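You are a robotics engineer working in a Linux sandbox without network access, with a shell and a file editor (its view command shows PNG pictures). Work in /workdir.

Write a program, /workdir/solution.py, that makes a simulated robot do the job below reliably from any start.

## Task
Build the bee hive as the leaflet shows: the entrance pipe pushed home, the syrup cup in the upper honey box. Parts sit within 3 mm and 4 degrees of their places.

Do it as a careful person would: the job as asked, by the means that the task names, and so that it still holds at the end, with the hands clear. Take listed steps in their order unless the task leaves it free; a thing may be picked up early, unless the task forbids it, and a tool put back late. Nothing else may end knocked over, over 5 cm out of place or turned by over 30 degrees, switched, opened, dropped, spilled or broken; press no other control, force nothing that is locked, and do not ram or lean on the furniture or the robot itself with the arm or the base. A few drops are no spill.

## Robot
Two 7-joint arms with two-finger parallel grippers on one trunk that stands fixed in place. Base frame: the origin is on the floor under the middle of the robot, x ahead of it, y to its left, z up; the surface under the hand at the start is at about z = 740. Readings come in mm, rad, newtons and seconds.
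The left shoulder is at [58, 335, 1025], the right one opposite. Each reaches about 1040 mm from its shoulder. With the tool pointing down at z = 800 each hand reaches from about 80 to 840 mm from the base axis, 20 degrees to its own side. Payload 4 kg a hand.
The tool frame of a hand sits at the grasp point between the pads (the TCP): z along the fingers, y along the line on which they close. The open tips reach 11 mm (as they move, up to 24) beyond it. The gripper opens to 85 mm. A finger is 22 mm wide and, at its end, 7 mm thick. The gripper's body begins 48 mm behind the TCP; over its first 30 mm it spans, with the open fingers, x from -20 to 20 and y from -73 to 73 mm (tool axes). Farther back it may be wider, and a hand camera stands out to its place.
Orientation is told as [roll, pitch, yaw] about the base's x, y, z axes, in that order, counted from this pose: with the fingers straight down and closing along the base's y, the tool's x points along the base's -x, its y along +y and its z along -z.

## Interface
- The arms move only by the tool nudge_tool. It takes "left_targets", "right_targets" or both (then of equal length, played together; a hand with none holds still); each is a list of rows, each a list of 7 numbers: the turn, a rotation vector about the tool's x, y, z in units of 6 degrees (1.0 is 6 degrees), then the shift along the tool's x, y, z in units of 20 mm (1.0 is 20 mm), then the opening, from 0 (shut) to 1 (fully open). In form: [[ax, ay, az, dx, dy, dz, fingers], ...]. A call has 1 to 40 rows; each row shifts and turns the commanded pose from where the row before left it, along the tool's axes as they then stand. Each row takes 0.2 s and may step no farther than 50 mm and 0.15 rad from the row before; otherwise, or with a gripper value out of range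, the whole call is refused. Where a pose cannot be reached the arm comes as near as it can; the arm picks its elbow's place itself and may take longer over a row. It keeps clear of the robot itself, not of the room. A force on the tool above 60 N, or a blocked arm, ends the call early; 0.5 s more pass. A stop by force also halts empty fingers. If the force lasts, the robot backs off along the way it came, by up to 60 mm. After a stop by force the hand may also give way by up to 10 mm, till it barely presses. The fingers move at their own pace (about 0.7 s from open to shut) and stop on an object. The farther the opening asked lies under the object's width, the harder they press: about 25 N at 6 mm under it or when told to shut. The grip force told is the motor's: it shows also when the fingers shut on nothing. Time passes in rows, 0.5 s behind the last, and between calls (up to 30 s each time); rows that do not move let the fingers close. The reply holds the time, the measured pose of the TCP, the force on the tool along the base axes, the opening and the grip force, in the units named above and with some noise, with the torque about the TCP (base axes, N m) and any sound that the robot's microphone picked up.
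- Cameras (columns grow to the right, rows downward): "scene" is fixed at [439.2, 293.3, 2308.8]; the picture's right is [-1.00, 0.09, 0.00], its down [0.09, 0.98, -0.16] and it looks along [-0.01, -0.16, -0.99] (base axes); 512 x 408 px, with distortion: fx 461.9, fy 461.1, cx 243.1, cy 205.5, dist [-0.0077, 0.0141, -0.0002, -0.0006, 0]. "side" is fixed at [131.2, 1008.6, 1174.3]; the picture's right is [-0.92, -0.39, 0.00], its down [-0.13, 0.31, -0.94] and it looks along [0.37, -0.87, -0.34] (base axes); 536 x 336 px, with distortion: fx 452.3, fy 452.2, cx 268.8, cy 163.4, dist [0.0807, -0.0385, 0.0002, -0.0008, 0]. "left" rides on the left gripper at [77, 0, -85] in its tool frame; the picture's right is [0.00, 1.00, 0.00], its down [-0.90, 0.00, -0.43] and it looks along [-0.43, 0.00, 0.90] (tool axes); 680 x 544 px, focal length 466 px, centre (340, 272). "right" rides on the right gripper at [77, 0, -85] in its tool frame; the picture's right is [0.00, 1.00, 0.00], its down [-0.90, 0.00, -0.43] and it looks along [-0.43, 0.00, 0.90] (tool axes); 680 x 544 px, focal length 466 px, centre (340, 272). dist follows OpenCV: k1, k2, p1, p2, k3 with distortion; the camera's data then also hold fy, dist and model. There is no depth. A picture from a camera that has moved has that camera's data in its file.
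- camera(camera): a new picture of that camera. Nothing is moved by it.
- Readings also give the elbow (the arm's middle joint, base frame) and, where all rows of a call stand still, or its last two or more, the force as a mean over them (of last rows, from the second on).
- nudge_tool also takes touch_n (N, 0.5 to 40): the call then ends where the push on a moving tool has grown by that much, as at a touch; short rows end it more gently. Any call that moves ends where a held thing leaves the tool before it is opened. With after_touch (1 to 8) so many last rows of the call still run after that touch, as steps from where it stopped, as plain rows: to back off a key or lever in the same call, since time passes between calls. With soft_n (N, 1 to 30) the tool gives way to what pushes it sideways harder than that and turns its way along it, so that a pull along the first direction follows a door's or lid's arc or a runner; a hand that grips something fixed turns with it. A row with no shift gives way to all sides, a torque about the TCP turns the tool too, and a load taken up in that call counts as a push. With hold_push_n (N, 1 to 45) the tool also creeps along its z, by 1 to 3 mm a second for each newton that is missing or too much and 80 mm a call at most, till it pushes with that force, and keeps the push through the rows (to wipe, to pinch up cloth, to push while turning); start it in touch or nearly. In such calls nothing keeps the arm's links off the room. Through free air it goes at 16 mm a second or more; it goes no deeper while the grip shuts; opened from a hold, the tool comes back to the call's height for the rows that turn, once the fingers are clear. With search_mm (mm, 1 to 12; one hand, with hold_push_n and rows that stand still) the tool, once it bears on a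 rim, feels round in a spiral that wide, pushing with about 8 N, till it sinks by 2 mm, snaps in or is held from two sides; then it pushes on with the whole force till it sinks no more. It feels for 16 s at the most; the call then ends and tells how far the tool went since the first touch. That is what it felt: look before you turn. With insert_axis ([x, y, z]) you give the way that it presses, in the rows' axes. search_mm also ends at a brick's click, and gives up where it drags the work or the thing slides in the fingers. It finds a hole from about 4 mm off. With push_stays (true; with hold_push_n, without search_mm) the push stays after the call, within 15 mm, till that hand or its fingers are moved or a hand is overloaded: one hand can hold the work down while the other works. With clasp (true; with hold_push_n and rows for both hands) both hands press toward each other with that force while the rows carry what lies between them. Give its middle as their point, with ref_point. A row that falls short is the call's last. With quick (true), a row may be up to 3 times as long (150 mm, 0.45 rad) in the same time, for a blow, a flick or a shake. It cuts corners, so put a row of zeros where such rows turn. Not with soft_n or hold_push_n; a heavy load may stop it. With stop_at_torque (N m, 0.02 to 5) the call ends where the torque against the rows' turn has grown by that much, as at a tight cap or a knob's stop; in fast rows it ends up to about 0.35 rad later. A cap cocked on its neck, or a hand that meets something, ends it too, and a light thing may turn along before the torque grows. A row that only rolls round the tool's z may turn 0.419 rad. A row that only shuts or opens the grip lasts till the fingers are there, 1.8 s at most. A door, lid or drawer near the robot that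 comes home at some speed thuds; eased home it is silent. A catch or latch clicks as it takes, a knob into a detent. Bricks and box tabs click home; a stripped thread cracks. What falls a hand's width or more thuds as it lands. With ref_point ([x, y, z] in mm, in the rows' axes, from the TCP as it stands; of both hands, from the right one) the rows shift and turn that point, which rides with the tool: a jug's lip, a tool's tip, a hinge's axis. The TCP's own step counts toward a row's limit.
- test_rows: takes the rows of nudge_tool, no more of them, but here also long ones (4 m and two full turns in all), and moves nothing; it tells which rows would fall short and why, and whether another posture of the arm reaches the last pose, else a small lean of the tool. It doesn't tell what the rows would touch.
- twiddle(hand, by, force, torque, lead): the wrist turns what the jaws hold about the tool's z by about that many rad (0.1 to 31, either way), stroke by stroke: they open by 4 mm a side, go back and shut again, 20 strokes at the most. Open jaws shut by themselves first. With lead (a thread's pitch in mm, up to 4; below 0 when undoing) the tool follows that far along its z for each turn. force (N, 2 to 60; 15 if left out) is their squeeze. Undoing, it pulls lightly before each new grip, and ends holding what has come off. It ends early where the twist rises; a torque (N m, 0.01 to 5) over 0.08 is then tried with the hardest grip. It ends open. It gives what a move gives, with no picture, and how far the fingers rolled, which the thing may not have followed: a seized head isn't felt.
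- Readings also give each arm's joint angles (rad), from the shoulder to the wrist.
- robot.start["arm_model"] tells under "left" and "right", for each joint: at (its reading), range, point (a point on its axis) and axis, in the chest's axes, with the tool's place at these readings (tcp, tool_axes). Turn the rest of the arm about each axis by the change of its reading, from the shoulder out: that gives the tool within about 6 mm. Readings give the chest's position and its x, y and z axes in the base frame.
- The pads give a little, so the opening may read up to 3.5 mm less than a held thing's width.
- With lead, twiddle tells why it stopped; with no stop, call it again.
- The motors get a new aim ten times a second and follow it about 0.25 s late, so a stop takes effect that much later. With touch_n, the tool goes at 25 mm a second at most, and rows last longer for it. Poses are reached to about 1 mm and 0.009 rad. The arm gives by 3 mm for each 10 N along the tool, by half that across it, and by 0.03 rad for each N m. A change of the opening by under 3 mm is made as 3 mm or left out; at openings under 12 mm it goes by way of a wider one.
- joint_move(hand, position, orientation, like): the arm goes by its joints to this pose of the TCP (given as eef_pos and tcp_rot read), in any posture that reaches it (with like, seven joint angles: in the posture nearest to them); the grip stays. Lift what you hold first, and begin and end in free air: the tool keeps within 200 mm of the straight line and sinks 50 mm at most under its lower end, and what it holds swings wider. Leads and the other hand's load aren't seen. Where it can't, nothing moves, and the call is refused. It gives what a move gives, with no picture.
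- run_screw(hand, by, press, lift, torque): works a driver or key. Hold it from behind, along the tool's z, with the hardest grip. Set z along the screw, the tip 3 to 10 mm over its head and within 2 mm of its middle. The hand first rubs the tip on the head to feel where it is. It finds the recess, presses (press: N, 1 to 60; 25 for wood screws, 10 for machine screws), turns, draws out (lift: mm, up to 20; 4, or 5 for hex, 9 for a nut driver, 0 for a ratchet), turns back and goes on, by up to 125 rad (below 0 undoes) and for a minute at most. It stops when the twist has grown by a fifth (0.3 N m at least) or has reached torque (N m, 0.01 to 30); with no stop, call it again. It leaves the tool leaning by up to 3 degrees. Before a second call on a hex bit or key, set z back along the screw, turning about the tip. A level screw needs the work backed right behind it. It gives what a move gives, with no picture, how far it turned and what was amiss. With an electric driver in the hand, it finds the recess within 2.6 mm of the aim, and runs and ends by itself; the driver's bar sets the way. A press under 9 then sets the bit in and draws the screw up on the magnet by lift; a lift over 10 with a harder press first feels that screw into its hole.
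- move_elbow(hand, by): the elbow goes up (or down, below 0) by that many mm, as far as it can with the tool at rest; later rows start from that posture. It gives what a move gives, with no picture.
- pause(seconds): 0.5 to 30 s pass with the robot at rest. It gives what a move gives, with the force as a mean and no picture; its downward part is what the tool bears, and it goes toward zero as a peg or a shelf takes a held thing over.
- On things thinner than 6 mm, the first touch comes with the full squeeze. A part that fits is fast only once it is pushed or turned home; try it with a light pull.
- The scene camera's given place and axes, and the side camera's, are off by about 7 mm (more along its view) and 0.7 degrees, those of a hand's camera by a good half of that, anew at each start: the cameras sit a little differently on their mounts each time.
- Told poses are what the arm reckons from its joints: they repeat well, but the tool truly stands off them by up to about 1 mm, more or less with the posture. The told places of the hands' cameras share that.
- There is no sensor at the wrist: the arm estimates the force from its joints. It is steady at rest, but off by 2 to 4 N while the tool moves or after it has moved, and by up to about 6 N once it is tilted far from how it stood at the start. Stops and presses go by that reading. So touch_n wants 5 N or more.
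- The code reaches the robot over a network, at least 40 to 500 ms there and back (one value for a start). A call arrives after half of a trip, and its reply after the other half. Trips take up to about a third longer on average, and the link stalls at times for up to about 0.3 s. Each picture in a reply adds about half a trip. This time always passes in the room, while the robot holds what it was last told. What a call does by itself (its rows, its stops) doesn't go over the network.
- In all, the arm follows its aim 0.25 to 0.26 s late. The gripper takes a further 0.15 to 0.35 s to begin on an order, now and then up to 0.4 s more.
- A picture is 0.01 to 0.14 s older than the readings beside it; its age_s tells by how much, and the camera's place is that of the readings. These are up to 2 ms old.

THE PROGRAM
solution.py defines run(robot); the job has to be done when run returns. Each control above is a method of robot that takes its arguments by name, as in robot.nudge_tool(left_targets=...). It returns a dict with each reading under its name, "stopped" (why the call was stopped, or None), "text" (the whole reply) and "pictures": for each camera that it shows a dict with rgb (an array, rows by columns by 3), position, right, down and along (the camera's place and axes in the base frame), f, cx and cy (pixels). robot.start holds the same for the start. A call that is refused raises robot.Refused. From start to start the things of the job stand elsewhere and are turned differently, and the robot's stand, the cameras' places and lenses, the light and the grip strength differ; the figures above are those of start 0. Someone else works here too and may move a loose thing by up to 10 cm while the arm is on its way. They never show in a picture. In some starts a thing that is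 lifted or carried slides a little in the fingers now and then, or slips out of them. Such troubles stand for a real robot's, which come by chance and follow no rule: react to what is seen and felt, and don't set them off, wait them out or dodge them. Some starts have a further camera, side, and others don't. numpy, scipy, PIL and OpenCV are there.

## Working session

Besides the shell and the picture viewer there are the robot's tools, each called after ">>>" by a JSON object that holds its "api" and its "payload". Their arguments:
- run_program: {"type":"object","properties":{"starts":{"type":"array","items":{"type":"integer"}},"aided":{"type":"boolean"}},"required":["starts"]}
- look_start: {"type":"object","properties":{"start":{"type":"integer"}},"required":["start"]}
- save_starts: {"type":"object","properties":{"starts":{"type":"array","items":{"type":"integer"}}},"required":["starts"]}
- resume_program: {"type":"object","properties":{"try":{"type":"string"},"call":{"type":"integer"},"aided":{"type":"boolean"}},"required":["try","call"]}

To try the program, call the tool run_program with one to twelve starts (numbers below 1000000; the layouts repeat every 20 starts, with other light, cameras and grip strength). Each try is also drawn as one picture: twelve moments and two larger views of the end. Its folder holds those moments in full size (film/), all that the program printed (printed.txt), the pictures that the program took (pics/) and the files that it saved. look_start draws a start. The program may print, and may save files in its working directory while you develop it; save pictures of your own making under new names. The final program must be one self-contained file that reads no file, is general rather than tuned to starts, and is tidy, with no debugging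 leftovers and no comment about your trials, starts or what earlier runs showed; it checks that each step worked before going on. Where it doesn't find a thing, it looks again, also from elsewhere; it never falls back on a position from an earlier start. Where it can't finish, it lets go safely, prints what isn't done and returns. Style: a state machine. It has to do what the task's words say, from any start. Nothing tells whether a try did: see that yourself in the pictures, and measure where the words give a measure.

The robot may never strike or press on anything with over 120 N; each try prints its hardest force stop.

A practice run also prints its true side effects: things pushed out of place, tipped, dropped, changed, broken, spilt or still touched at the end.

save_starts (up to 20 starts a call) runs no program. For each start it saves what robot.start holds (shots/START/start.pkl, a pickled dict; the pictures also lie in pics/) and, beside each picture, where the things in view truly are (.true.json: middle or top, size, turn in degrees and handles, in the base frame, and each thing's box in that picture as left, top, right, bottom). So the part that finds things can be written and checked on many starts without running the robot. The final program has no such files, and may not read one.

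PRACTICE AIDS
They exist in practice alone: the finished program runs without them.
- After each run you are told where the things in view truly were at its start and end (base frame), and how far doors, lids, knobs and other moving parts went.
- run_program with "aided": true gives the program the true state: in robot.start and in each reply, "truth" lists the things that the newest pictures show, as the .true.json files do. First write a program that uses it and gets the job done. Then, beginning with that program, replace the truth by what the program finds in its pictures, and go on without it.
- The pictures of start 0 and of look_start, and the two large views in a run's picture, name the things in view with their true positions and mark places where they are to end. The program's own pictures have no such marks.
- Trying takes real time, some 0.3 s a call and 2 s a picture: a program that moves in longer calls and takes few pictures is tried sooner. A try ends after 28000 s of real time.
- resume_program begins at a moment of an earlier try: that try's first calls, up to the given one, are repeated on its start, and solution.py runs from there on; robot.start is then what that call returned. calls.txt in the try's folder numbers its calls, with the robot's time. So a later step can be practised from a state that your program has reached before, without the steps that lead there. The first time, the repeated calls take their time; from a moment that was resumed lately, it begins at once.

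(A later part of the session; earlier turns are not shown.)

```bash
cd /workdir && cat src/c_fit.py src/e_arm.py
```

```text
# ---------------------------------------------------------------- pictures

# Limits on a colour's tint against the table's: weights of red and of yellow, the sums for "not" and for "fully".
COLOURS = {"cedar": ((1, -0.45, 0.03, 0.08), (1, 0, 0.32, 0.22)),
           "red": ((1, -1.5, 0.25, 0.45), (1, 0, 0.12, 0.25)),
           "orange": ((1, 0, 0.18, 0.3), (1, -1.5, 0.55, 0.35)),
           "blue": ((0, 1, -0.42, -0.55), (1, 0, -0.2, -0.3)),
           "teal": ((1, 0, -0.1, -0.2), (1, -1, -0.06, -0.16)),
           "yellow": ((0, 1, 0.15, 0.3), (1, 0, 0.28, 0.2)),
           "white": ((0, 1, -0.05, -0.1), (1, -1, -0.06, 0.0), (1, 0, 0.01, -0.03))}


class View:
    """A picture with its camera's pose (x right, y down, z along the view)."""

    def __init__(self, picture, hand, mount=np.zeros(6), hiders=(), table_tint=None):
        axes = np.array([picture["right"], picture["down"], picture["along"]], float).T
        self.told = pose(picture["position"], Rotation.from_matrix(axes).as_matrix())
        self.hand, self.camera, self.hiders = hand, nudged(self.told, mount), list(hiders)
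        self.focus, self.middle = picture["f"], np.array([picture["cx"], picture["cy"]]) - 0.5
        rgb = np.asarray(picture["rgb"], np.float32)
        self.size = np.array(rgb.shape[1::-1])
        opponent = np.array([[1 / 3, 1 / 3, 1 / 3], [1.2, -1.2, 0], [0.3, 0.6, -0.9]], np.float32)
        self.channels = cv2.GaussianBlur(rgb, (0, 0), 0.7) @ opponent.T
        self.tints = -np.diff(np.log(cv2.GaussianBlur(rgb, (0, 0), 1.0) + 8), axis=-1)
        self.table_tint = self.wood_tint() if table_tint is None else table_tint

    def wood_tint(self):
        """The commonest brownish tint (log of red over green, and of green over blue)."""
        tints = self.tints[::4, ::4].reshape(-1, 2)
        counts, reds, yellows = np.histogram2d(*tints.T, bins=60, range=((0.05, 0.65), (0.2, 0.8)))
        i, j = np.unravel_index(ndimage.gaussian_filter(counts, 1.5).argmax(), counts.shape)
        return np.array([reds[i], yellows[j]], np.float32) + 0.005

    def colour(self, name):
        """How much each pixel has the named colour, from 0 to 1."""
        red, yellow = np.moveaxis(self.tints - self.table_tint, -1, 0)
        share = np.float32(1)
        for of_red, of_yellow, none, full in COLOURS[name]:
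            share = share * np.clip((of_red * red + of_yellow * yellow - none) / (full - none), 0, 1)
        return share * (self.channels[..., 0] > 45) if name == "white" else share

    def project(self, points):
        local = carry(inverse(self.camera), points)
        return local[..., :2] / np.maximum(local[..., 2:], 1e-3) * self.focus + self.middle

    def shows(self, points, bodies=(), border=3):
        """Which points lie in the picture with none of the (shape, pose) bodies in front."""
        pixels = self.project(points)
        shown = ((pixels >= border) & (pixels < self.size - 1 - border)).all(-1)
        shown[shown] = ~hidden(points[shown], self.camera[:3, 3], list(bodies) + self.hiders)
        return shown


def hidden(points, eye, bodies, skin=0.12):
    """Which points have a solid between them and the eye."""
    blocked = np.zeros(len(points), bool)
    for shape, place in bodies:
        back = inverse(place)
        starts = carry(back, points)
        rays = carry(back, eye) - starts
        for normals, offsets, _ in shape.solids:
            room, rate = offsets - skin - starts @ normals.T, rays @ normals.T
            limit = room / np.where(np.abs(rate) < 1e-9, 1e-9, rate)
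            enter = np.where(rate < -1e-9, limit, 0).max(1, initial=0)
            leave = np.where(rate >= -1e-9, limit, 1).min(1, initial=1)
            blocked |= enter < leave
    return blocked


def sample(image, pixels):
    flat = np.asarray(pixels, np.float32).reshape(pixels.shape[0], -1, 2)
    values = cv2.remap(image, flat, None, cv2.INTER_LINEAR, borderMode=cv2.BORDER_REPLICATE)
    return values.reshape(pixels.shape[:-1] + image.shape[2:])


class Outline:
    """The edge points of a shape that a view should show, and how they move with the shape's pose."""

    def __init__(self, view, shape, place, others=(), keep=None):
        rows = shape.edges
        spine, along, radius, facing = rows[:, :3], rows[:, 3:6], rows[:, 6:7], rows[:, 7:10]
        eye = carry(inverse(place), view.camera[:3, 3])
        across = unit(np.cross(along, eye - spine))
        crease = (radius[:, 0] > 0) & ((np.cross(across, along) * facing).sum(1) > 0.76)
        local = spine + radius * np.where(crease[:, None], facing, across)
        if keep is None:
            keep = ~facing.any(1) | crease | ((np.sign(radius) * across * facing).sum(1) > 0.68)
            keep[keep] = view.shows(carry(place, local[keep]), [(shape, place), *others])
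        self.keep, self.local, self.tags, self.soft = keep, local[keep], rows[keep, 10], crease[keep]
        self.pixels = view.project(carry(place, self.local))
        slopes = np.stack([view.project(carry(place, self.local + 0.1 * axis)) - self.pixels
                           for axis in np.eye(3)], -1) / 0.1
        self.tangents = unit(np.einsum("nij,nj->ni", slopes, along[keep]))
        self.normals = self.tangents[:, ::-1] * (1, -1)
        by_shift = np.einsum("ni,nij->nj", self.normals, slopes)
        self.jacobian = np.hstack([by_shift, np.cross(self.local, by_shift)])
        self.view = view

    def profiles(self, reach):
        """Edge strength across each point, in half pixels from -reach to reach."""
        steps = np.arange(-2 * reach - 1, 2 * reach + 2) / 2
        line = self.pixels[:, None] + steps[:, None] * self.normals[:, None]
        width = np.where(self.tags == PEG, 0.5, 1.5)[:, None, None] * self.tangents[:, None]
        colours = sum(sample(self.view.channels, line + k * width) for k in (-1, 0, 1)) / 3
        level = ndimage.uniform_filter1d(colours[..., 0], 13, axis=1, mode="nearest")[:, 1:-1] + 25
        return np.linalg.norm(colours[:, 2:] - colours[:, :-2], axis=-1) / level

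    def crowding(self):
        """Low weight for points on a soft crease or with another edge of the shape right beside them."""
        gaps = self.pixels[None] - self.pixels[:, None]
        sideways = np.abs((gaps * self.normals[:, None]).sum(-1))
        lengthways = np.abs((gaps * self.tangents[:, None]).sum(-1))
        parallel = np.abs(self.tangents @ self.tangents.T) > 0.95
        apart = np.linalg.norm(self.local[None] - self.local[:, None], axis=-1) > 12
        return np.where((parallel & apart & (sideways < 3) & (lengthways < 5)).any(1), 0.15, 1 - 0.6 * self.soft)

    def matches(self, reach):
        """The offset of the best nearby edge from each point, and how clear that edge is (0 to 1)."""
        strength = self.profiles(reach + 1)
        before, here, after = strength[:, :-2], strength[:, 1:-1], strength[:, 2:]
        offsets = (np.arange(here.shape[1]) - (here.shape[1] - 1) / 2) / 2
        worth = np.where((here >= before) & (here > after), here, 0) * np.exp(-(offsets / reach) ** 2)
        best = np.arange(len(worth)), worth.argmax(1)
        bend = np.minimum(before[best] - 2 * here[best] + after[best], -1e-6)
        offset = offsets[best[1]] + np.clip((before[best] - after[best]) / (4 * bend), -0.25, 0.25)
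        return offset, np.where(worth[best] > 0, clearness(here[best]), 0)


def clearness(strength):
    return strength ** 2 / (strength ** 2 + 0.03 ** 2)


class Fit:
    """A shape's pose as fitted to a picture, with the share of its edges that were found."""

    def __init__(self, place, support=0.0, count=0, information=np.zeros((6, 6)), tag_support=(0, 0, 0)):
        self.place, self.support, self.count = place, support, count
        self.information, self.tag_support, self.presence, self.quality = information, tag_support, 0.0, 0.0


def coarse_step(outline, directions):
    """The mix of the given pose steps (each from -1 to 1) that lays the outline on the most edges."""
    moves = outline.jacobian @ directions.T
    spans = np.percentile(np.abs(moves), 90, axis=0)
    reach = int(min(60, np.abs(moves).sum(1).max() + 2))
    coarseness = max(1.5, (np.prod(2 * spans + 1) / 6000) ** (1 / len(spans)))
    worth = clearness(outline.profiles(reach) / 2)
    worth = ndimage.gaussian_filter1d(worth, 0.8 * coarseness, axis=1)
    grid = np.array(list(itertools.product(
        *[np.linspace(-1, 1, 2 * int(np.ceil(span / coarseness)) + 1) for span in spans])), np.float32)
    columns = np.clip(np.rint(2 * (grid @ moves.T.astype(np.float32) + reach)), 0, 4 * reach).astype(np.int32)
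    scores = worth[np.arange(len(moves)), columns] @ outline.crowding()
    return grid[np.argmax(scores * (1 - 0.02 * (grid ** 2).sum(1)))] @ directions


def fit_shape(view, shape, start, spread, search, others=()):
    """Fits a shape's edges to the picture.

    spread holds the expected error of the start pose: six rows of pose steps, or six values in axes with z up.
    search holds the steps, in the same axes, over which a coarse search is made first.
    """
    if np.ndim(spread) == 1:
        axes = steps_about(turn(-QUARTER * X * on_end(start)))
        spread, search = spread[:, None] * axes, search @ axes
    prior = np.linalg.inv(spread.T @ spread)
    place, outline = start, Outline(view, shape, start, others)
    if len(outline.pixels) < 12:
        return Fit(start)
    place, keep = nudged(place, coarse_step(outline, search)), None
    for reach, fresh in ((4, True), (3, False), (3, False), (2, True), (2, False), (2, False)):
        outline = Outline(view, shape, place, others, None if fresh else keep)
        if len(outline.pixels) < 12:
            return Fit(start)
        if fresh:
            keep, crowding = outline.keep, outline.crowding()
        offset, clear = outline.matches(reach)
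        step, anchor = np.zeros(6), prior @ step_between(place, start)
        for _ in range(4):
            miss = offset - outline.jacobian @ step
            weight = crowding * clear / (1 + (miss / (0.3 * reach)) ** 2) ** 2
            information = outline.jacobian.T * weight @ outline.jacobian
            step = np.linalg.solve(information + prior, outline.jacobian.T @ (weight * offset) + anchor)
        place = nudged(place, step)
    found = clear * np.exp(-0.5 * (miss / 0.8) ** 2)
    by_tag = [found[outline.tags == tag].sum() / max(4, (outline.tags == tag).sum()) for tag in range(3)]
    return Fit(place, np.average(found, weights=crowding), len(found), information, by_tag)


# ---------------------------------------------------------------- arms

DOWN = turn(np.pi * Y)
OPEN = 85.0
UPPER_ARM, FOREARM, WRIST_TO_TCP = 420.8, 314.3, 309.5
CAMERA_AT, SIGHT = np.array([77.0, 0, -85.0]), np.array([-np.sin(16 * DEG), 0, np.cos(16 * DEG)])


class Setback(Exception):
    """A step did not go as planned."""


def tool_pose(position, heading, lean=0.0):
    """A tool that points down with its camera toward heading, its wrist leaning away from the camera."""
    return upright(*position, heading + np.pi) @ turn(lean * Y) @ DOWN


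def viewing_pose(target, distance, heading, lean):
    """A tool pose that has the target in the part of the picture that the fingers leave free."""
    return tool_pose(target, heading, lean) @ shift(*-(CAMERA_AT + distance * SIGHT))


def raised(matrix, height):
    return shift(z=height) @ matrix


def split(tool):
    """The tool's orientation as the camera's heading and a swing out of the vertical."""
    level = tool @ inverse(DOWN)
    heading = yaw_of(level) + np.pi
    return heading, Rotation.from_matrix((turn((np.pi - heading) * Z) @ level)[:3, :3]).as_rotvec()


def between(start, end, pitch=40.0, long_way=False):
    """Tool poses from start (left out) to end, along a straight line."""
    (heading, swing), (end_heading, end_swing) = split(start), split(end)
    roll = wrap(end_heading - heading)
    roll -= 2 * np.pi * np.sign(roll) * long_way
    first, last = start[:3, 3], end[:3, 3]
    count = int(np.ceil(max(norm(last - first) / pitch, (abs(roll) + norm(end_swing - swing)) / 0.13, 1)))
    return [upright(*(first + k * (last - first)), heading + k * roll + np.pi)
            @ turn(swing + k * (end_swing - swing)) @ DOWN for k in np.arange(1, count + 1) / count]


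def hand_skin(opening):
    return np.vstack([finger_shape(round(opening)).skin, WRIST.skin])


class Arm:
    """One arm with its gripper and hand camera. aim is the pose that it was last told to take."""

    def __init__(self, robot, reading, name):
        self.robot, self.reading, self.name, self.side = robot, reading, name, 1 if name == "left" else -1
        chest = pose(reading["chest position"], np.array(reading["chest axes"]).T)
        self.shoulder = carry(chest, reading["arm_model"][name]["point"][1])
        self.aim, self.opening, self.bias = self.tool(), OPEN, np.zeros(6)
        self.mount, self.table_tint = np.zeros(6), None
        self.rest = tool_pose((330, self.side * 430, TABLE_Z + 350), self.side * 20 * DEG)

    def call(self, control, **arguments):
        reply = getattr(self.robot, control)(**arguments)
        self.reading.update(reply)
        DBG.reply(self, control, reply)  #dbg
        return reply

    def tool(self):
        rotation = Rotation.from_euler("xyz", self.reading[self.name + "_tcp_rot"]).as_matrix()
        return pose(self.reading[self.name + "_eef_pos"], rotation) @ DOWN

    def gap(self):
        return float(self.reading[self.name + "_finger_gap"])

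    def force(self):
        return np.array(self.reading[self.name + "_force"], float)

    def fingers(self):
        return finger_shape(int(np.clip(round(self.gap()), 0, OPEN))), self.tool()

    def look(self, hiders=()):
        picture = self.call("camera", camera=self.name)["pictures"][self.name]
        return View(picture, self.name, self.mount, [self.fingers(), *hiders], self.table_tint)

    def posture(self, tool):
        """The elbow, the wrist, the wrist's bend and its roll with the elbow up and a little outward."""
        wrist = tool[:3, 3] - WRIST_TO_TCP * tool[:3, 2]
        span, along = norm(wrist - self.shoulder), unit(wrist - self.shoulder)
        up = unit(Z - along[2] * along)
        out = 0.96 * up + 0.28 * self.side * unit(np.array([-along[1], along[0], 0]))
        ahead = np.clip((UPPER_ARM ** 2 - FOREARM ** 2 + span ** 2) / (2 * span), -UPPER_ARM, UPPER_ARM)
        elbow = self.shoulder + ahead * along + np.sqrt(UPPER_ARM ** 2 - ahead ** 2) * out
        forearm = unit(wrist - elbow) @ tool[:3, :3]
        return elbow, wrist, np.arccos(forearm[2]), np.arctan2(forearm[1], forearm[0])

    def strain(self, tool):
        """How near the pose brings the arm to its limits: 0 is easy, over 1 is out of reach."""
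        _, wrist, bend, roll = self.posture(tool)
        span = norm(wrist - self.shoulder)
        return max(0, (span - 640) / 80, (360 - span) / 80, (bend - 1.7) / 0.25, (0.55 - bend) / 0.3,
                   (abs(roll) - 2.2) / 0.6)

    def balls(self, tool):
        """Middles and radii of balls that cover the hand and the forearm."""
        elbow, wrist, _, _ = self.posture(tool)
        hand = carry(tool, [(0, 0, 0), (0, 35, -50), (0, -35, -50), (70, 0, -95)])
        links = np.vstack([np.linspace(carry(tool, -95 * Z), wrist, 6), np.linspace(wrist, elbow, 7)])
        return np.vstack([hand, links]), np.array([32, 40, 40, 42] + [50] * len(links))

    def distance(self, tool, other, other_tool):
        """The room between this arm and the other one."""
        (mine, my_radii), (theirs, their_radii) = self.balls(tool), other.balls(other_tool)
        return (np.linalg.norm(mine[:, None] - theirs, axis=-1) - my_radii[:, None] - their_radii).min()

    def way(self, start, end, pitch=40.0):
        """Poses from start to end, rolling the way round that keeps the wrist off its stop."""
        poses = between(start, end, pitch)
        if len(poses) > 3 and np.abs(np.unwrap([self.posture(tool)[3] for tool in [start] + poses])).max() > np.pi:
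            return between(start, end, pitch, long_way=True)
        return poses

    def route(self, corners, skin, bodies, lowest):
        """Poses that go up, along the corners and down, keeping the skin (tool frame) over bodies and lowest."""
        poses, heights = corners[:1], []
        for start, end in zip(corners, corners[1:]):
            poses += self.way(start, end, 25.0)
        for tool in poses:
            points = carry(tool, skin)
            needed = np.maximum(surface(points, bodies, 18.0) + 20, lowest)
            heights.append(tool[2, 3] + max(0, (needed - points[:, 2]).max()))
        inner = np.array(heights)
        inner[1:-1] = ndimage.maximum_filter1d(inner, 3)[1:-1]
        steps = np.abs(np.arange(len(poses))[:, None] - np.arange(len(poses)))
        heights = np.maximum((inner - 25.0 * steps).max(1), np.minimum(np.maximum.accumulate(inner),
                                                                       np.maximum.accumulate(inner[::-1])[::-1]))
        return [raised(tool, height - tool[2, 3]) for tool, height in zip(poses, heights)] + corners[-1:]

    def rows(self, poses):
        return [[*map(float, step[3:] / (6 * DEG)), *map(float, step[:3] / 20), self.opening / OPEN]
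                for step in map(step_between, [self.aim] + poses[:-1], poses)]

    def play(self, poses, **options):
        """Runs through the poses and comes to rest; returns why the arm stopped early, or None."""
        poses = poses + poses[-1:]
        for first in range(0, len(poses), 40):
            batch = poses[first:first + 40]
            stopped = self.call("nudge_tool", **{self.name + "_targets": self.rows(batch)}, **options)["stopped"]
            self.aim = self.tool() if stopped or "hold_push_n" in options else batch[-1]
            if stopped:
                return stopped
        return None

    def move(self, *waypoints, pitch=40.0, **options):
        poses = [self.aim]
        for waypoint in waypoints:
            if norm(step_between(poses[-1], waypoint)) > 1e-3:
                poses += between(poses[-1], waypoint, pitch)
        return self.play(poses[1:] or poses, **options)

    def go(self, *waypoints, pitch=40.0):
        """Moves through free air and makes sure that the hand arrived."""
        for points in (waypoints, waypoints[-1:]):
            stopped = self.move(*points, pitch=pitch)
            if stopped:
                raise Setback(f"the {self.name} hand was stopped: {stopped}")
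            self.bias, miss = np.zeros(6), step_between(self.tool(), self.aim)
            if norm(miss[:3]) < 5 and norm(miss[3:]) < 0.03:
                return
            self.aim = self.tool()
        DBG.log(self.reading["text"].split("elbow")[1 + (self.side < 0)][:300], self.reading[self.name + "_joint angles"])  #dbg
        raise Setback(f"the {self.name} hand falls short of its place")

    def creep(self, *goals, touch=12, learn=True):
        """Moves slowly from goal to goal, learning how far the arm stands off its aim; returns whether it touched."""
        for goal in goals:
            if self.move(nudged(goal, self.bias), pitch=4.0, touch_n=touch):
                return True
            if learn:
                self.bias = self.bias + 0.7 * step_between(self.tool(), goal)
        return False

    def set_fingers(self, opening):
        if opening != self.opening:
            self.opening = float(opening)
            self.play([self.aim])

    def straighten(self):
        """Unwinds the arm if its shoulder has swung over backward, where the first joint soon meets its stop."""
        first, second = self.reading[self.name + "_joint angles"][:2]
        if second < -0.5 or abs(first) > 2:
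            DBG.log("straighten", self.name, first, second)  #dbg
            self.unwind()

    def unwind(self):
        """Rises and goes to the place of rest by the joints, into the posture with the elbow up."""
        self.move(raised(self.aim, max(0, self.rest[2, 3] - self.aim[2, 3])))
        _, wrist, bend, roll = self.posture(self.rest)
        bearing = np.arctan2(*(wrist - self.shoulder)[1::-1])
        angles = Rotation.from_matrix((self.rest @ inverse(DOWN))[:3, :3]).as_euler("xyz")
        self.call("joint_move", hand=self.name, position=self.rest[:3, 3].tolist(), orientation=angles.tolist(),
                  like=[float(q) for q in (-self.side * bearing - 0.2, 0.3, -0.3, 1.6, 0.1, bend, -self.side * roll)])
        self.aim = self.tool()
```

```bash
cd /workdir && cat src/f_plan.py; sed -n 1,250p src/g_build.py
```

```text
# ---------------------------------------------------------------- choosing grips

# For each kind: the width between the pads, and the heights on the part between which the fingers may hold it.
Handle = collections.namedtuple("Handle", "width lowest top")
GRIPS = {"nest": Handle(18.1, 25.0, 49.2), "brood": Handle(18.1, 16.0, 39.0), "honey": Handle(18.1, 8.5, 31.1),
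         "cup": Handle(34.0, 9.0, 23.8), "cover": Handle(21.4, 5.0, 20.0), "roof": Handle(18.1, 48.5, 63.6),
         "pipe": Handle(24.0, 3.0, 23.7)}
PIPE_RUN = 33.0             # from where the pipe hangs before the hole to where it is home
HOVER = 45.0
ELBOW_ROOM = 85.0           # a part that is farther than this from where the fingers work is not in their way
Plan = collections.namedtuple("Plan", "cost arm take grip seat hold")


def opening_for(kind):
    return GRIPS[kind].width + 16


@functools.lru_cache(maxsize=None)
def grips(kind):
    """The ways to hold a part: the tool's pose in the part's frame when taking it and once held, and a cost.

    The two differ where the hand leans sideways to reach farther: the part then swings into line with the pads.
    """
    width, lowest, top = GRIPS[kind]
    if kind in BOXES:
        spots = [(carry(turn(k * QUARTER * Z), WALL * Y)[:2], (k + flip) * QUARTER, cost)
                 for k, cost in enumerate((0, 0.15, 0.35, 0.15)) for flip in (0, 2)]
    elif kind == "roof":
        spots = [((0, 0), QUARTER, 0), ((0, 0), -QUARTER, 0)]
    elif kind == "pipe":
        spots = [((0, y), side * QUARTER, 0.15 * (1 + side) + cost) for side in (-1, 1) for y, cost in ((-6.5, 0), (-11, 1))]
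    else:
        spots = [((0, 0), heading, 0) for heading in np.arange(16) * np.pi / 8]
    result = []
    for (spot, heading, cost), lean in itertools.product(spots, np.arange(-40 if kind == "pipe" else -20, 41, 10) * DEG):
        middle = (lowest + top) / 2
        to_tip = (middle - lowest - 11 * abs(np.sin(lean))) / np.cos(lean)
        grip = tool_pose((*spot, middle), heading, lean) @ shift(z=to_tip - finger_reach(width))
        pads = shift(z=finger_reach(width) - to_tip)
        for swing in np.array((0, -5, 5, -10, 10) if kind in ("roof", "pipe") else (0,)) * DEG:
            take = grip @ pads @ turn(swing * X) @ inverse(pads)
            result.append((take, grip, cost + 2.0 * lean ** 2 + 7.0 * abs(swing)))
    return result


@functools.lru_cache(maxsize=None)
def laying_grips():
    """The like for a pipe that stands on its head: slanting grips from its four sides, by which it can be laid down."""
    middle, reach, result = shift(z=HEIGHT["pipe"] / 2), finger_reach(GRIPS["pipe"].width), []
    for (side, lean), k in itertools.product(((1, -30), (1, -37), (-1, 50), (-1, 60)), range(4)):
        grip = middle @ tool_pose((0, 1.5, 0.5), side * QUARTER, lean * DEG) @ shift(z=1 - reach)
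        result.append((middle @ turn(k * QUARTER * Y) @ inverse(middle) @ grip, grip, 0.0))
    return result


def clear(points, bodies, margin):
    return (points[:, 2] > surface(points, bodies, margin) + min(margin, 4) / 2).all()


def gap_to(points, kind, place):
    return np.linalg.norm(carry(place, SHAPES[kind].skin)[:, None, :2] - points[:, :2], axis=-1).min()


def crowding(kind, place, grip, others, table_z, beside=()):
    """The cost of taking or leaving a part there from above: nothing with room to spare, endless with none.

    The fingers are meant to come close to the part itself and to the bodies beside.
    """
    points = carry(place @ grip, hand_skin(opening_for(kind)))
    if points[:, 2].min() < table_z + 1.0 or not clear(points, [(SHAPES[kind], place), *beside], 1.5):
        return np.inf
    if not clear(points, [body for body in others if body[0] is SHAPES["leaflet"]], 12.0):
        return np.inf
    return next((cost for margin, cost in ((14.0, 0.0), (7.0, 0.3), (3.0, 1.0)) if clear(points, others, margin)),
                np.inf)


class Planner:
    """Chooses the hand and the grip that can both take a part and set it down."""

    def __init__(self, arms, table_z, tops):
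        self.arms, self.table_z, self.failed = arms, table_z, []
        self.table = ConvexHull(tops[:, :2]).equations

    def other(self, arm):
        return self.arms[arm is self.arms[0]]

    def effort(self, arm, tool, lift=70):
        strain = max(arm.strain(tool), arm.strain(raised(tool, lift)) if lift else 0)
        return strain ** 2 + max(0, -arm.side * tool[1, 3] / 400) ** 2 if strain < 1 else np.inf

    def dislike(self, arm, take, favourite):
        """The extra cost of a grip that has failed before, and of a change of hands."""
        return 0.4 * sum(arm is a and take is t for a, t in self.failed) + 0.5 * (favourite not in (None, arm))

    def over_table(self, points, margin=0.0):
        """Which points lie within the space where parts have stood."""
        return (points[:, :2] @ self.table[:, :2].T + self.table[:, 2] < -margin).all(1)

    def bare_track(self, start, end, others):
        """Points on the way from start to end that keep over bare table as far as they can."""
        spots = np.vstack([start, end, grid(np.arange(200, 900, 10), np.arange(-700, 701, 10), [0])[:, :2]])
        risk = 0.4 + sum(np.isfinite(surface(spots, others, margin)) | ~self.over_table(spots, margin)
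                         for margin in (0.0, 12.0, 25.0))
        links = KDTree(spots).sparse_distance_matrix(KDTree(spots), 25.0, output_type="coo_matrix")
        links.data *= risk[links.row] + risk[links.col]
        onward, track = dijkstra(links, indices=1, return_predecessors=True)[1], [0]
        while onward[track[-1]] > 1:
            track.append(onward[track[-1]])
        return spots[track]

    def lane(self, arm, kind, goal, others):
        """The corners for carrying a part: round other things if it is small, and turned before it nears its place."""
        start, end = arm.aim[:2, 3], goal[:2, 3]
        if kind not in SMALL:
            return [shift(*(start - end) * min(1, 170 / (norm(start - end) + 1))) @ goal]
        track, way = self.bare_track(start, end, others), [arm.aim] + arm.way(arm.aim, goal, 5.0)
        tools = [way[len(way) * k // len(track)] for k in range(len(track))]
        return [shift(*spot - tool[:2, 3]) @ tool for spot, tool in zip(track, tools)][1:]

    def passable(self, arm, kind, grip, start, end, others):
        skin = np.vstack([hand_skin(GRIPS[kind].width), carry(inverse(grip), SHAPES[kind].skin)])
        route, other = arm.route([start, end], skin, others, self.table_z + 80), self.other(arm)
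        return all(arm.strain(tool) < 1.15 and arm.distance(tool, other, other.rest) > 15 for tool in route)

    def holds(self, arm, tools, nest, others):
        """The cheapest (cost, grip) by which the other hand can hold the nest box while this one takes the poses."""
        holder, best = self.other(arm), (np.inf, None)
        for _, grip, cost in grips("nest"):
            tool = nest @ grip
            cost = cost / 4 + self.effort(holder, tool) / 2
            if cost < best[0]:
                room = min(holder.distance(tool, arm, pose_) for pose_ in tools)
                cost += max(0, 1 - room / 60) if room > 8 else np.inf
            if cost < best[0]:
                way = holder.way(holder.rest, raised(tool, 100))[::2]
                cost += max(0, 1 - min(holder.distance(passed, arm, tools[0]) for passed in way) / 25)
            if cost < best[0]:
                best = min(best, (cost + crowding("nest", nest, grip, others, self.table_z), grip), key=lambda b: b[0])
        return best

    def plan(self, kind, place, seats, others, nest=None, limit=np.inf, favourite=None):
        """The cheapest plan to bring a part to one of the seats, or None. With nest, it slides into that box."""
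        options, best = [], None
        apart = [body for body in others if body[1] is not nest]
        beside = [body for body in others if body[1] is nest]
        for arm, (take, grip, cost) in itertools.product(self.arms, laying_grips() if on_end(place) else grips(kind)):
            cost += self.effort(arm, place @ take) + self.dislike(arm, take, favourite)
            if cost < limit:
                options += [(cost + self.effort(arm, seat @ grip), arm, take, grip, seat) for seat in seats]
        for cost, arm, take, grip, seat in sorted(options, key=lambda option: option[0]):
            if cost >= limit:
                break
            entry, hold = seat if nest is None else seat @ shift(y=-PIPE_RUN), None
            cost += crowding(kind, place, take, apart, self.table_z, beside)
            if cost < limit:
                cost += max(crowding(kind, end, grip, apart, self.table_z, beside) for end in (seat, entry))
            if cost < limit and nest is not None:
                if not clear(carry(entry, SHAPES[kind].skin), apart, 2.0):
                    continue
                extra, hold = self.holds(arm, [seat @ grip, raised(entry @ grip, 100)], nest, apart)
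                cost += min(extra, 2.5)
            if cost < limit and self.passable(arm, kind, grip, place @ take, entry @ grip, others):
                limit, best = cost, Plan(cost, arm, take, grip, seat, hold)
        return best

    def push(self, seat, others, nest, firm, favourite=None):
        """The cheapest plan to push the pipe on in its hole, or None; for a firm push the box is held."""
        apart, plans = [body for body in others if body[1] is not nest], []
        for arm, (take, grip, cost) in itertools.product(self.arms, grips("pipe")):
            cost += self.effort(arm, seat @ grip) + self.dislike(arm, take, favourite)
            if np.isfinite(cost) and angle_between(take, grip) < DEG:
                cost += crowding("pipe", seat, grip, apart, self.table_z, [(SHAPES["nest"], nest)])
                extra, hold = self.holds(arm, [seat @ grip], nest, apart) if firm and np.isfinite(cost) else (0, None)
                plans.append(Plan(cost + min(extra, 6.0), arm, take, grip, seat, hold))
        return min((plan for plan in plans if np.isfinite(plan.cost)), key=lambda plan: plan.cost, default=None)

    def confirmed(self, plan, place, entry):
        """Whether the robot agrees that the hand reaches all along the plan."""
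        arm, take, end = plan.arm, place @ plan.take, entry @ plan.grip
        corners = [arm.aim, raised(take, HOVER), take, raised(take, HOVER), raised(end, HOVER), end]
        poses = [arm.aim]
        for start, goal in zip(corners, corners[1:]):
            poses += arm.way(start, goal, 100.0)[::-4][::-1]
        reply = arm.robot.test_rows(**{arm.name + "_targets": arm.rows(poses[1:41])})
        if "fall short" in reply["text"]: DBG.log(reply["text"][:300])  #dbg
        return "fall short" not in reply["text"]

    def vacant(self, kind, place, others, margin):
        """Whether a part can stand there: its middle half where parts have stood, with that much room round it."""
        corners = SHAPES[kind].skin[:, :2]
        points = carry(place, grid(*np.linspace(corners.min(0), corners.max(0), 9).T, [0]))
        return self.over_table((points + place[:3, 3]) / 2).all() and np.isinf(surface(points, others, margin)).all()

    def free_places(self, kind, others, toward):
        """Poses on the table with room all round, spot by spot, the roomy ones and those near a point first."""
        spots, used = grid(np.arange(240, 840, 30), np.arange(-600, 601, 30), [self.table_z]), []
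        for margin, spot in itertools.product((25.0, 10.0), sorted(spots, key=lambda spot: norm(spot[:2] - toward))):
            if all(norm(spot - other) > 70 for other in used):
                places = [upright(*spot, yaw) for yaw in np.arange(8) * np.pi / 4]
                places = [place for place in places if self.vacant(kind, place, others, margin)]
                if places:
                    used.append(spot)
                    yield places

    def removal(self, kind, place, others, keep_clear, favourite=None):
        """A plan to carry a part to a free place away from the points, or None."""
        for places in self.free_places(kind, others, place[:2, 3]):
            places = [spot for spot in places if gap_to(keep_clear, kind, spot) > ELBOW_ROOM]
            plan = self.plan(kind, place, places, others, limit=4.0, favourite=favourite) if places else None
            if plan:
                return plan
        return None

    def stopover(self, kind, place, seats, others, nest=None, limit=np.inf, favourite=None):
        """The cheapest plan to set the part down where a second grip can take it on to its seat, or None."""
        best = None
        for places in itertools.islice(self.free_places(kind, others, (440, seats[0][1, 3] / 2)), 8):
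            for spot in places[:1 if kind == "cup" else None]:
                onward = self.plan(kind, spot, seats, others, nest, limit)
                first = onward and self.plan(kind, place, places if kind == "cup" else [spot], others, None,
                                             limit - onward.cost, favourite)
                if first:
                    limit = first.cost + onward.cost
                    best = first._replace(cost=limit)
        return best


# ---------------------------------------------------------------- the job

STEPS = ("floor", "nest", "pipe", "brood", "honey", "honey", "cup", "cover", "roof")
NAMES = {"floor": "hive floor", "nest": "nest box", "pipe": "entrance pipe", "brood": "brood box",
         "honey": "honey box", "cup": "syrup cup", "cover": "inner cover", "roof": "roof"}
STOREY = {"floor": 22.0, "nest": 49.7, "brood": 39.7, "honey": 31.7, "cover": 3.1}
PIPE_HOME = shift(0, -76.1, 11.5)
PIPE_NECK = shift(0, 10.85, 11.85)          # where the pipe leaves its head
PIPE_DROOP = 4 * DEG                        # the play in the hole lets the head sink by that much
PIPE_PUSHES = 5
SETBACKS_PER_STEP = 7

# Views of the left half of the table, mirrored for the right: x and y looked at, heading and lean in degrees.
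FIRST_SWEEP = ((560, 520, 90, 10), (560, 300, 90, 10), (560, 80, 90, 10), (760, 100, 0, 30), (760, 440, 0, 30),
               (520, 420, -90, 0), (400, 150, -30, 10))
SECOND_SWEEP = ((380, 560, 60, 10), (640, 680, 45, 25), (900, 520, 10, 35), (880, 240, -10, 35), (660, 240, -45, 15),
                (560, -20, -40, 15), (320, 300, -90, 0), (300, 0, -70, 10))


class Builder:
    """The state machine. Each state is a method that returns the next state, or raises Setback."""

    def __init__(self, robot):
        reading = dict(robot.start)
        self.refused = robot.Refused
        self.arms = [Arm(robot, reading, name) for name in HANDS]
        self.table_z, self.planner = TABLE_Z, None
        self.built, self.loose, self.leaflet = [], [], []
        self.part = self.plan = None        # the part in work and the plan for it
        self.held = None                    # its pose in the tool frame while it is in the hand
        self.origin = None                  # where it was taken from
        self.keep_clear = None              # the points that a part which is carried aside has to leave free
        self.final = True                   # whether the plan takes it to the hive or to a stopover
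        self.setbacks = self.pushes = 0     # setbacks in this step, and pushes of the pipe so far
        self.pipe_home = False

    def run(self):
        state = self.survey
        while state:
            DBG.state(self, state)  #dbg
            try:
                state = state()
            except (Setback, self.refused) as trouble:
                print(f"Setback: {trouble}")
                self.setbacks += 1
                state = self.recover if self.setbacks <= SETBACKS_PER_STEP else self.give_up

    # ------------------------------------------------------------ states

    def survey(self):
        """Finds all parts and the leaflet, and calibrates the hand cameras on them."""
        for arm in self.arms:
            arm.unwind()
        views = self.sweep(FIRST_SWEEP)
        parts = recognise(views, STEPS, self.table_z)
        if len(parts) < len(STEPS):
            views += self.sweep(SECOND_SWEEP)
            parts = recognise(views, STEPS, self.table_z)
        if not any(part.kind == "floor" for part in parts):
            raise Setback("the hive floor is not to be seen")
        for _ in range(2):
            mounts, self.table_z = calibrate(parts, views, self.table_z)
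        for arm, mount in zip(self.arms, mounts):
            arm.mount = mount
        for part in parts:
            part.place = self.on_table(part.place)
        self.built = [part for part in parts if part.kind == "floor"]
        self.loose = [part for part in parts if part.kind != "floor"]
        self.leaflet = find_leaflet(views, self.table_z)
        self.planner = Planner(self.arms, self.table_z, np.vstack([carry(p.place, p.shape.skin) for p in parts]))
        return self.choose

    def choose(self):
        """Picks the next part of the leaflet and a plan for it."""
        if not self.to_do():
            return self.finish
        kind = self.to_do()[0]
        for part in [part for part in self.loose if not part.sure]:
            self.sight(self.nearest_arm(part.middle()), part, needed=part is self.part)
        if self.part is None or self.part.kind != kind:
            if sum(part.kind == kind for part in self.loose) < self.to_do().count(kind):
                self.loose += recognise(self.sweep(FIRST_SWEEP + SECOND_SWEEP), [kind], self.table_z, self.things())
            choices = [part for part in self.loose if part.kind == kind]
            if not choices:
                raise Setback(f"no {NAMES[kind]} is to be seen")
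            self.part = min(choices, key=lambda part: norm(part.middle() - self.built[0].middle()))
        self.keep_clear = self.seats()[0][None, :3, 3]
        return self.inspect if self.make_plan() else self.make_room

    def make_room(self):
        """Turns from a part that no grip serves to a neighbour that is in the way, to carry that off."""
        hindered, self.keep_clear = self.part, np.vstack([self.keep_clear, self.part.middle()])
        gaps = {part: gap_to(self.keep_clear, part.kind, part.place) for part in self.loose}
        for self.part in sorted(self.loose, key=gaps.get):
            if self.part.kind != hindered.kind and gaps[self.part] < ELBOW_ROOM and self.make_plan():
                print(f"The {NAMES[self.part.kind]} is in the way of the {NAMES[hindered.kind]}.")
                self.setbacks += 1
                return self.inspect
        self.part = hindered
        raise Setback(f"no grip reaches the {NAMES[hindered.kind]} and its place")

    def inspect(self):
        """Measures the hive and the part with the hand that is to do the work."""
        plan, before = self.plan, (self.carrier().place, self.part.place)
        self.send_to_rest(self.planner.other(plan.arm))
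        if not self.in_entrance():
            if self.final:
                self.sight(plan.arm, self.carrier(), plan.seat @ plan.grip)
            self.sight(plan.arm, self.part, self.part.place @ plan.take)
        changes = map(step_between, before, (self.carrier().place, self.part.place))
        if any(norm(step[:3]) > 12 or norm(step[3:]) > 0.15 for step in changes) \
                or not all(part.sure for part in self.loose):
            return self.choose
        plan.arm.straighten()
        if not self.make_plan(plan.arm):
            return self.choose
        return self.pick if self.plan.arm is plan.arm else self.inspect

    def pick(self):
        """Takes the part, and looks whether it hangs in the hand as it should."""
        arm, part = self.plan.arm, self.part
        self.take_hold(arm, part, self.plan.take)
        along_pads = step_between(part.place @ self.plan.take, arm.tool()) * (1, 0, 1, 0, 1, 0)
        self.held = inverse(nudged(self.plan.grip, along_pads))
        self.origin = self.on_table(arm.tool() @ self.held) if on_end(part.place) else part.place
        if self.final and self.in_entrance():
            return self.brace
        arm.go(raised(arm.aim, 20), pitch=7.0)
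        arm.go(raised(arm.aim, 30), pitch=15.0)
        self.examine(arm)
        pads = carry(inverse(self.held), finger_reach(arm.gap()) * Z)
        if GRIPS[part.kind].top - pads[2] < 7:
            raise Setback(f"the {NAMES[part.kind]} has slid too far in the fingers")
        return self.bring

    def bring(self):
        """Carries the part to just over its place, and checks both."""
        arm = self.plan.arm
        self.travel(arm, self.tool_for(raised(self.entry(), HOVER)))
        if self.final and self.part.kind == "pipe":
            return self.brace
        with contextlib.suppress(*[] if self.final else [Setback]):
            self.examine(arm, self.final)
        return self.set_down if self.final else self.put_down

    def put_down(self):
        """Lowers the part until it rests on the table."""
        arm = self.plan.arm
        self.check_grip(arm)
        arm.creep(*self.tools_over(self.seat(), 25, 10, -3), touch=10)
        if self.height_left() > 20:
            raise Setback(f"the {NAMES[self.part.kind]} meets something on its way down")
        return self.release

    def set_down(self):
        """Lowers the part until it bears on its seat, over the pegs or into the ring."""
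        arm, stacked = self.plan.arm, self.part.kind != "cup"
        for attempt in range(3):
            if attempt:
                arm.go(self.tool_for(raised(self.seat(), HOVER)), pitch=10.0)
                self.examine(arm, True)
            heights = (32, 23, 18, 7) if stacked else (25, 15, 10)
            stopped = arm.creep(*self.tools_over(self.seat(), *heights))
            DBG.aligned(self)  #dbg
            if not stopped and self.height_left() < heights[-1] + 2:
                seat = shift(*self.toward_axis()) @ self.seat() if stacked else self.seat()
                if stacked:
                    arm.creep(*self.tools_over(seat, 4, 1.5))
                arm.creep(*self.tools_over(seat, -4), touch=20 if stacked else 10, learn=False)
            self.check_grip(arm)
            if attempt and 2.5 < self.height_left() < 16:
                arm.play([arm.aim], hold_push_n=10, search_mm=3, insert_axis=(-Z @ arm.aim[:3, :3]).tolist())
            DBG.log("left", round(self.height_left(), 1), "F", arm.force().round(0), "aside", self.toward_axis().round(1))  #dbg
            if self.height_left() < 2.5:
                return self.release
        raise Setback(f"the {NAMES[self.part.kind]} does not go down onto its place")

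    def brace(self):
        """Holds the nest box down by a wall with the other hand, so that the hive cannot slide."""
        if self.plan.hold is not None:
            holder = self.planner.other(self.plan.arm)
            self.take_hold(holder, self.carrier(), self.plan.hold)
            holder.move(raised(holder.aim, -2))
        return self.push_home

    def push_home(self):
        """Slides the pipe into the entrance, feeling round for the hole where its tip meets the wall."""
        arm = self.plan.arm
        if not self.in_entrance():
            self.examine(arm, True)
            if arm.creep(*self.tools_over(self.entry(), 12, 0)):
                raise Setback("the way before the entrance is blocked")
            self.examine(arm, True)
            DBG.spoil(self)  #dbg
        measured = self.held
        for x, z in ((0, 0), (0, 3), (0, -3), (3, 0), (-3, 0), (2, 5), (-2, -5)):
            if not self.in_entrance():
                self.held = measured @ shift(x=x, z=z)
                arm.creep(*self.tools_over(self.entry(), 0, 0))
                DBG.aligned(self)  #dbg
            if self.slide_in(arm):
                self.pushes += 1
                self.let_go(self.planner.other(arm))
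                arm.move(shift(*1.5 * self.seat()[:3, 1]) @ arm.aim)
                return self.release
            arm.go(self.tool_for(self.entry()), pitch=4.0)
        self.held = measured
        raise Setback("the pipe does not enter its hole")

    def release(self):
        """Takes the load off the hand, opens it and draws it off upward."""
        arm = self.plan.arm
        self.part.place = self.seat() if self.final else self.on_table(arm.tool() @ self.held)
        if not self.in_entrance():
            arm.move(nudged(arm.tool(), arm.bias))
        self.let_go(arm)
        if self.final:
            return self.verify_pipe if self.part.kind == "pipe" else self.verify
        self.part.sure = False
        return self.choose

    def verify(self):
        """Looks whether the part sits where the leaflet shows it."""
        arm, part, cup = self.plan.arm, self.part, self.part.kind == "cup"
        limits = (2.5, 2.5, 3, 0.07, 0.07, np.inf) if cup else (4.5, 4.5, 3, 0.04, 0.04, 0.05)
        for attempt in range(2):
            view = self.look_at(arm, part, self.seat() @ self.plan.grip, 170 if cup else 250, again=attempt > 0)
            if cup:
                self.refine(view, self.carrier())
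            fit = self.fit(view, part, self.seat(), np.array([3, 3, 1.5 if cup else 3, 0.03, 0.03, 0.04]),
                           level_search(5, 2 * DEG))
            miss = step_between(self.seat(), fit.place)
            DBG.log("verify", DBG.fmt(miss), round(fit.presence, 2), fit.count, DBG.true(part.kind, fit.place))  #dbg
            if fit.presence > 0.5 and (np.abs(miss) < limits).all():
                break
        else:
            raise Setback(f"the {NAMES[part.kind]} does not sit right")
        self.refine(view, part)
        part.place = levelled(part.place)
        print(f"The {NAMES[part.kind]} is in place.")
        self.note_built()
        if cup or "pipe" in self.to_do():
            return self.choose
        self.part = next(part for part in self.built if part.kind == "pipe")
        self.built.remove(self.part)
        self.loose.append(self.part)
        self.part.place = self.seats()[0]
        return self.verify_pipe

    def verify_pipe(self):
```

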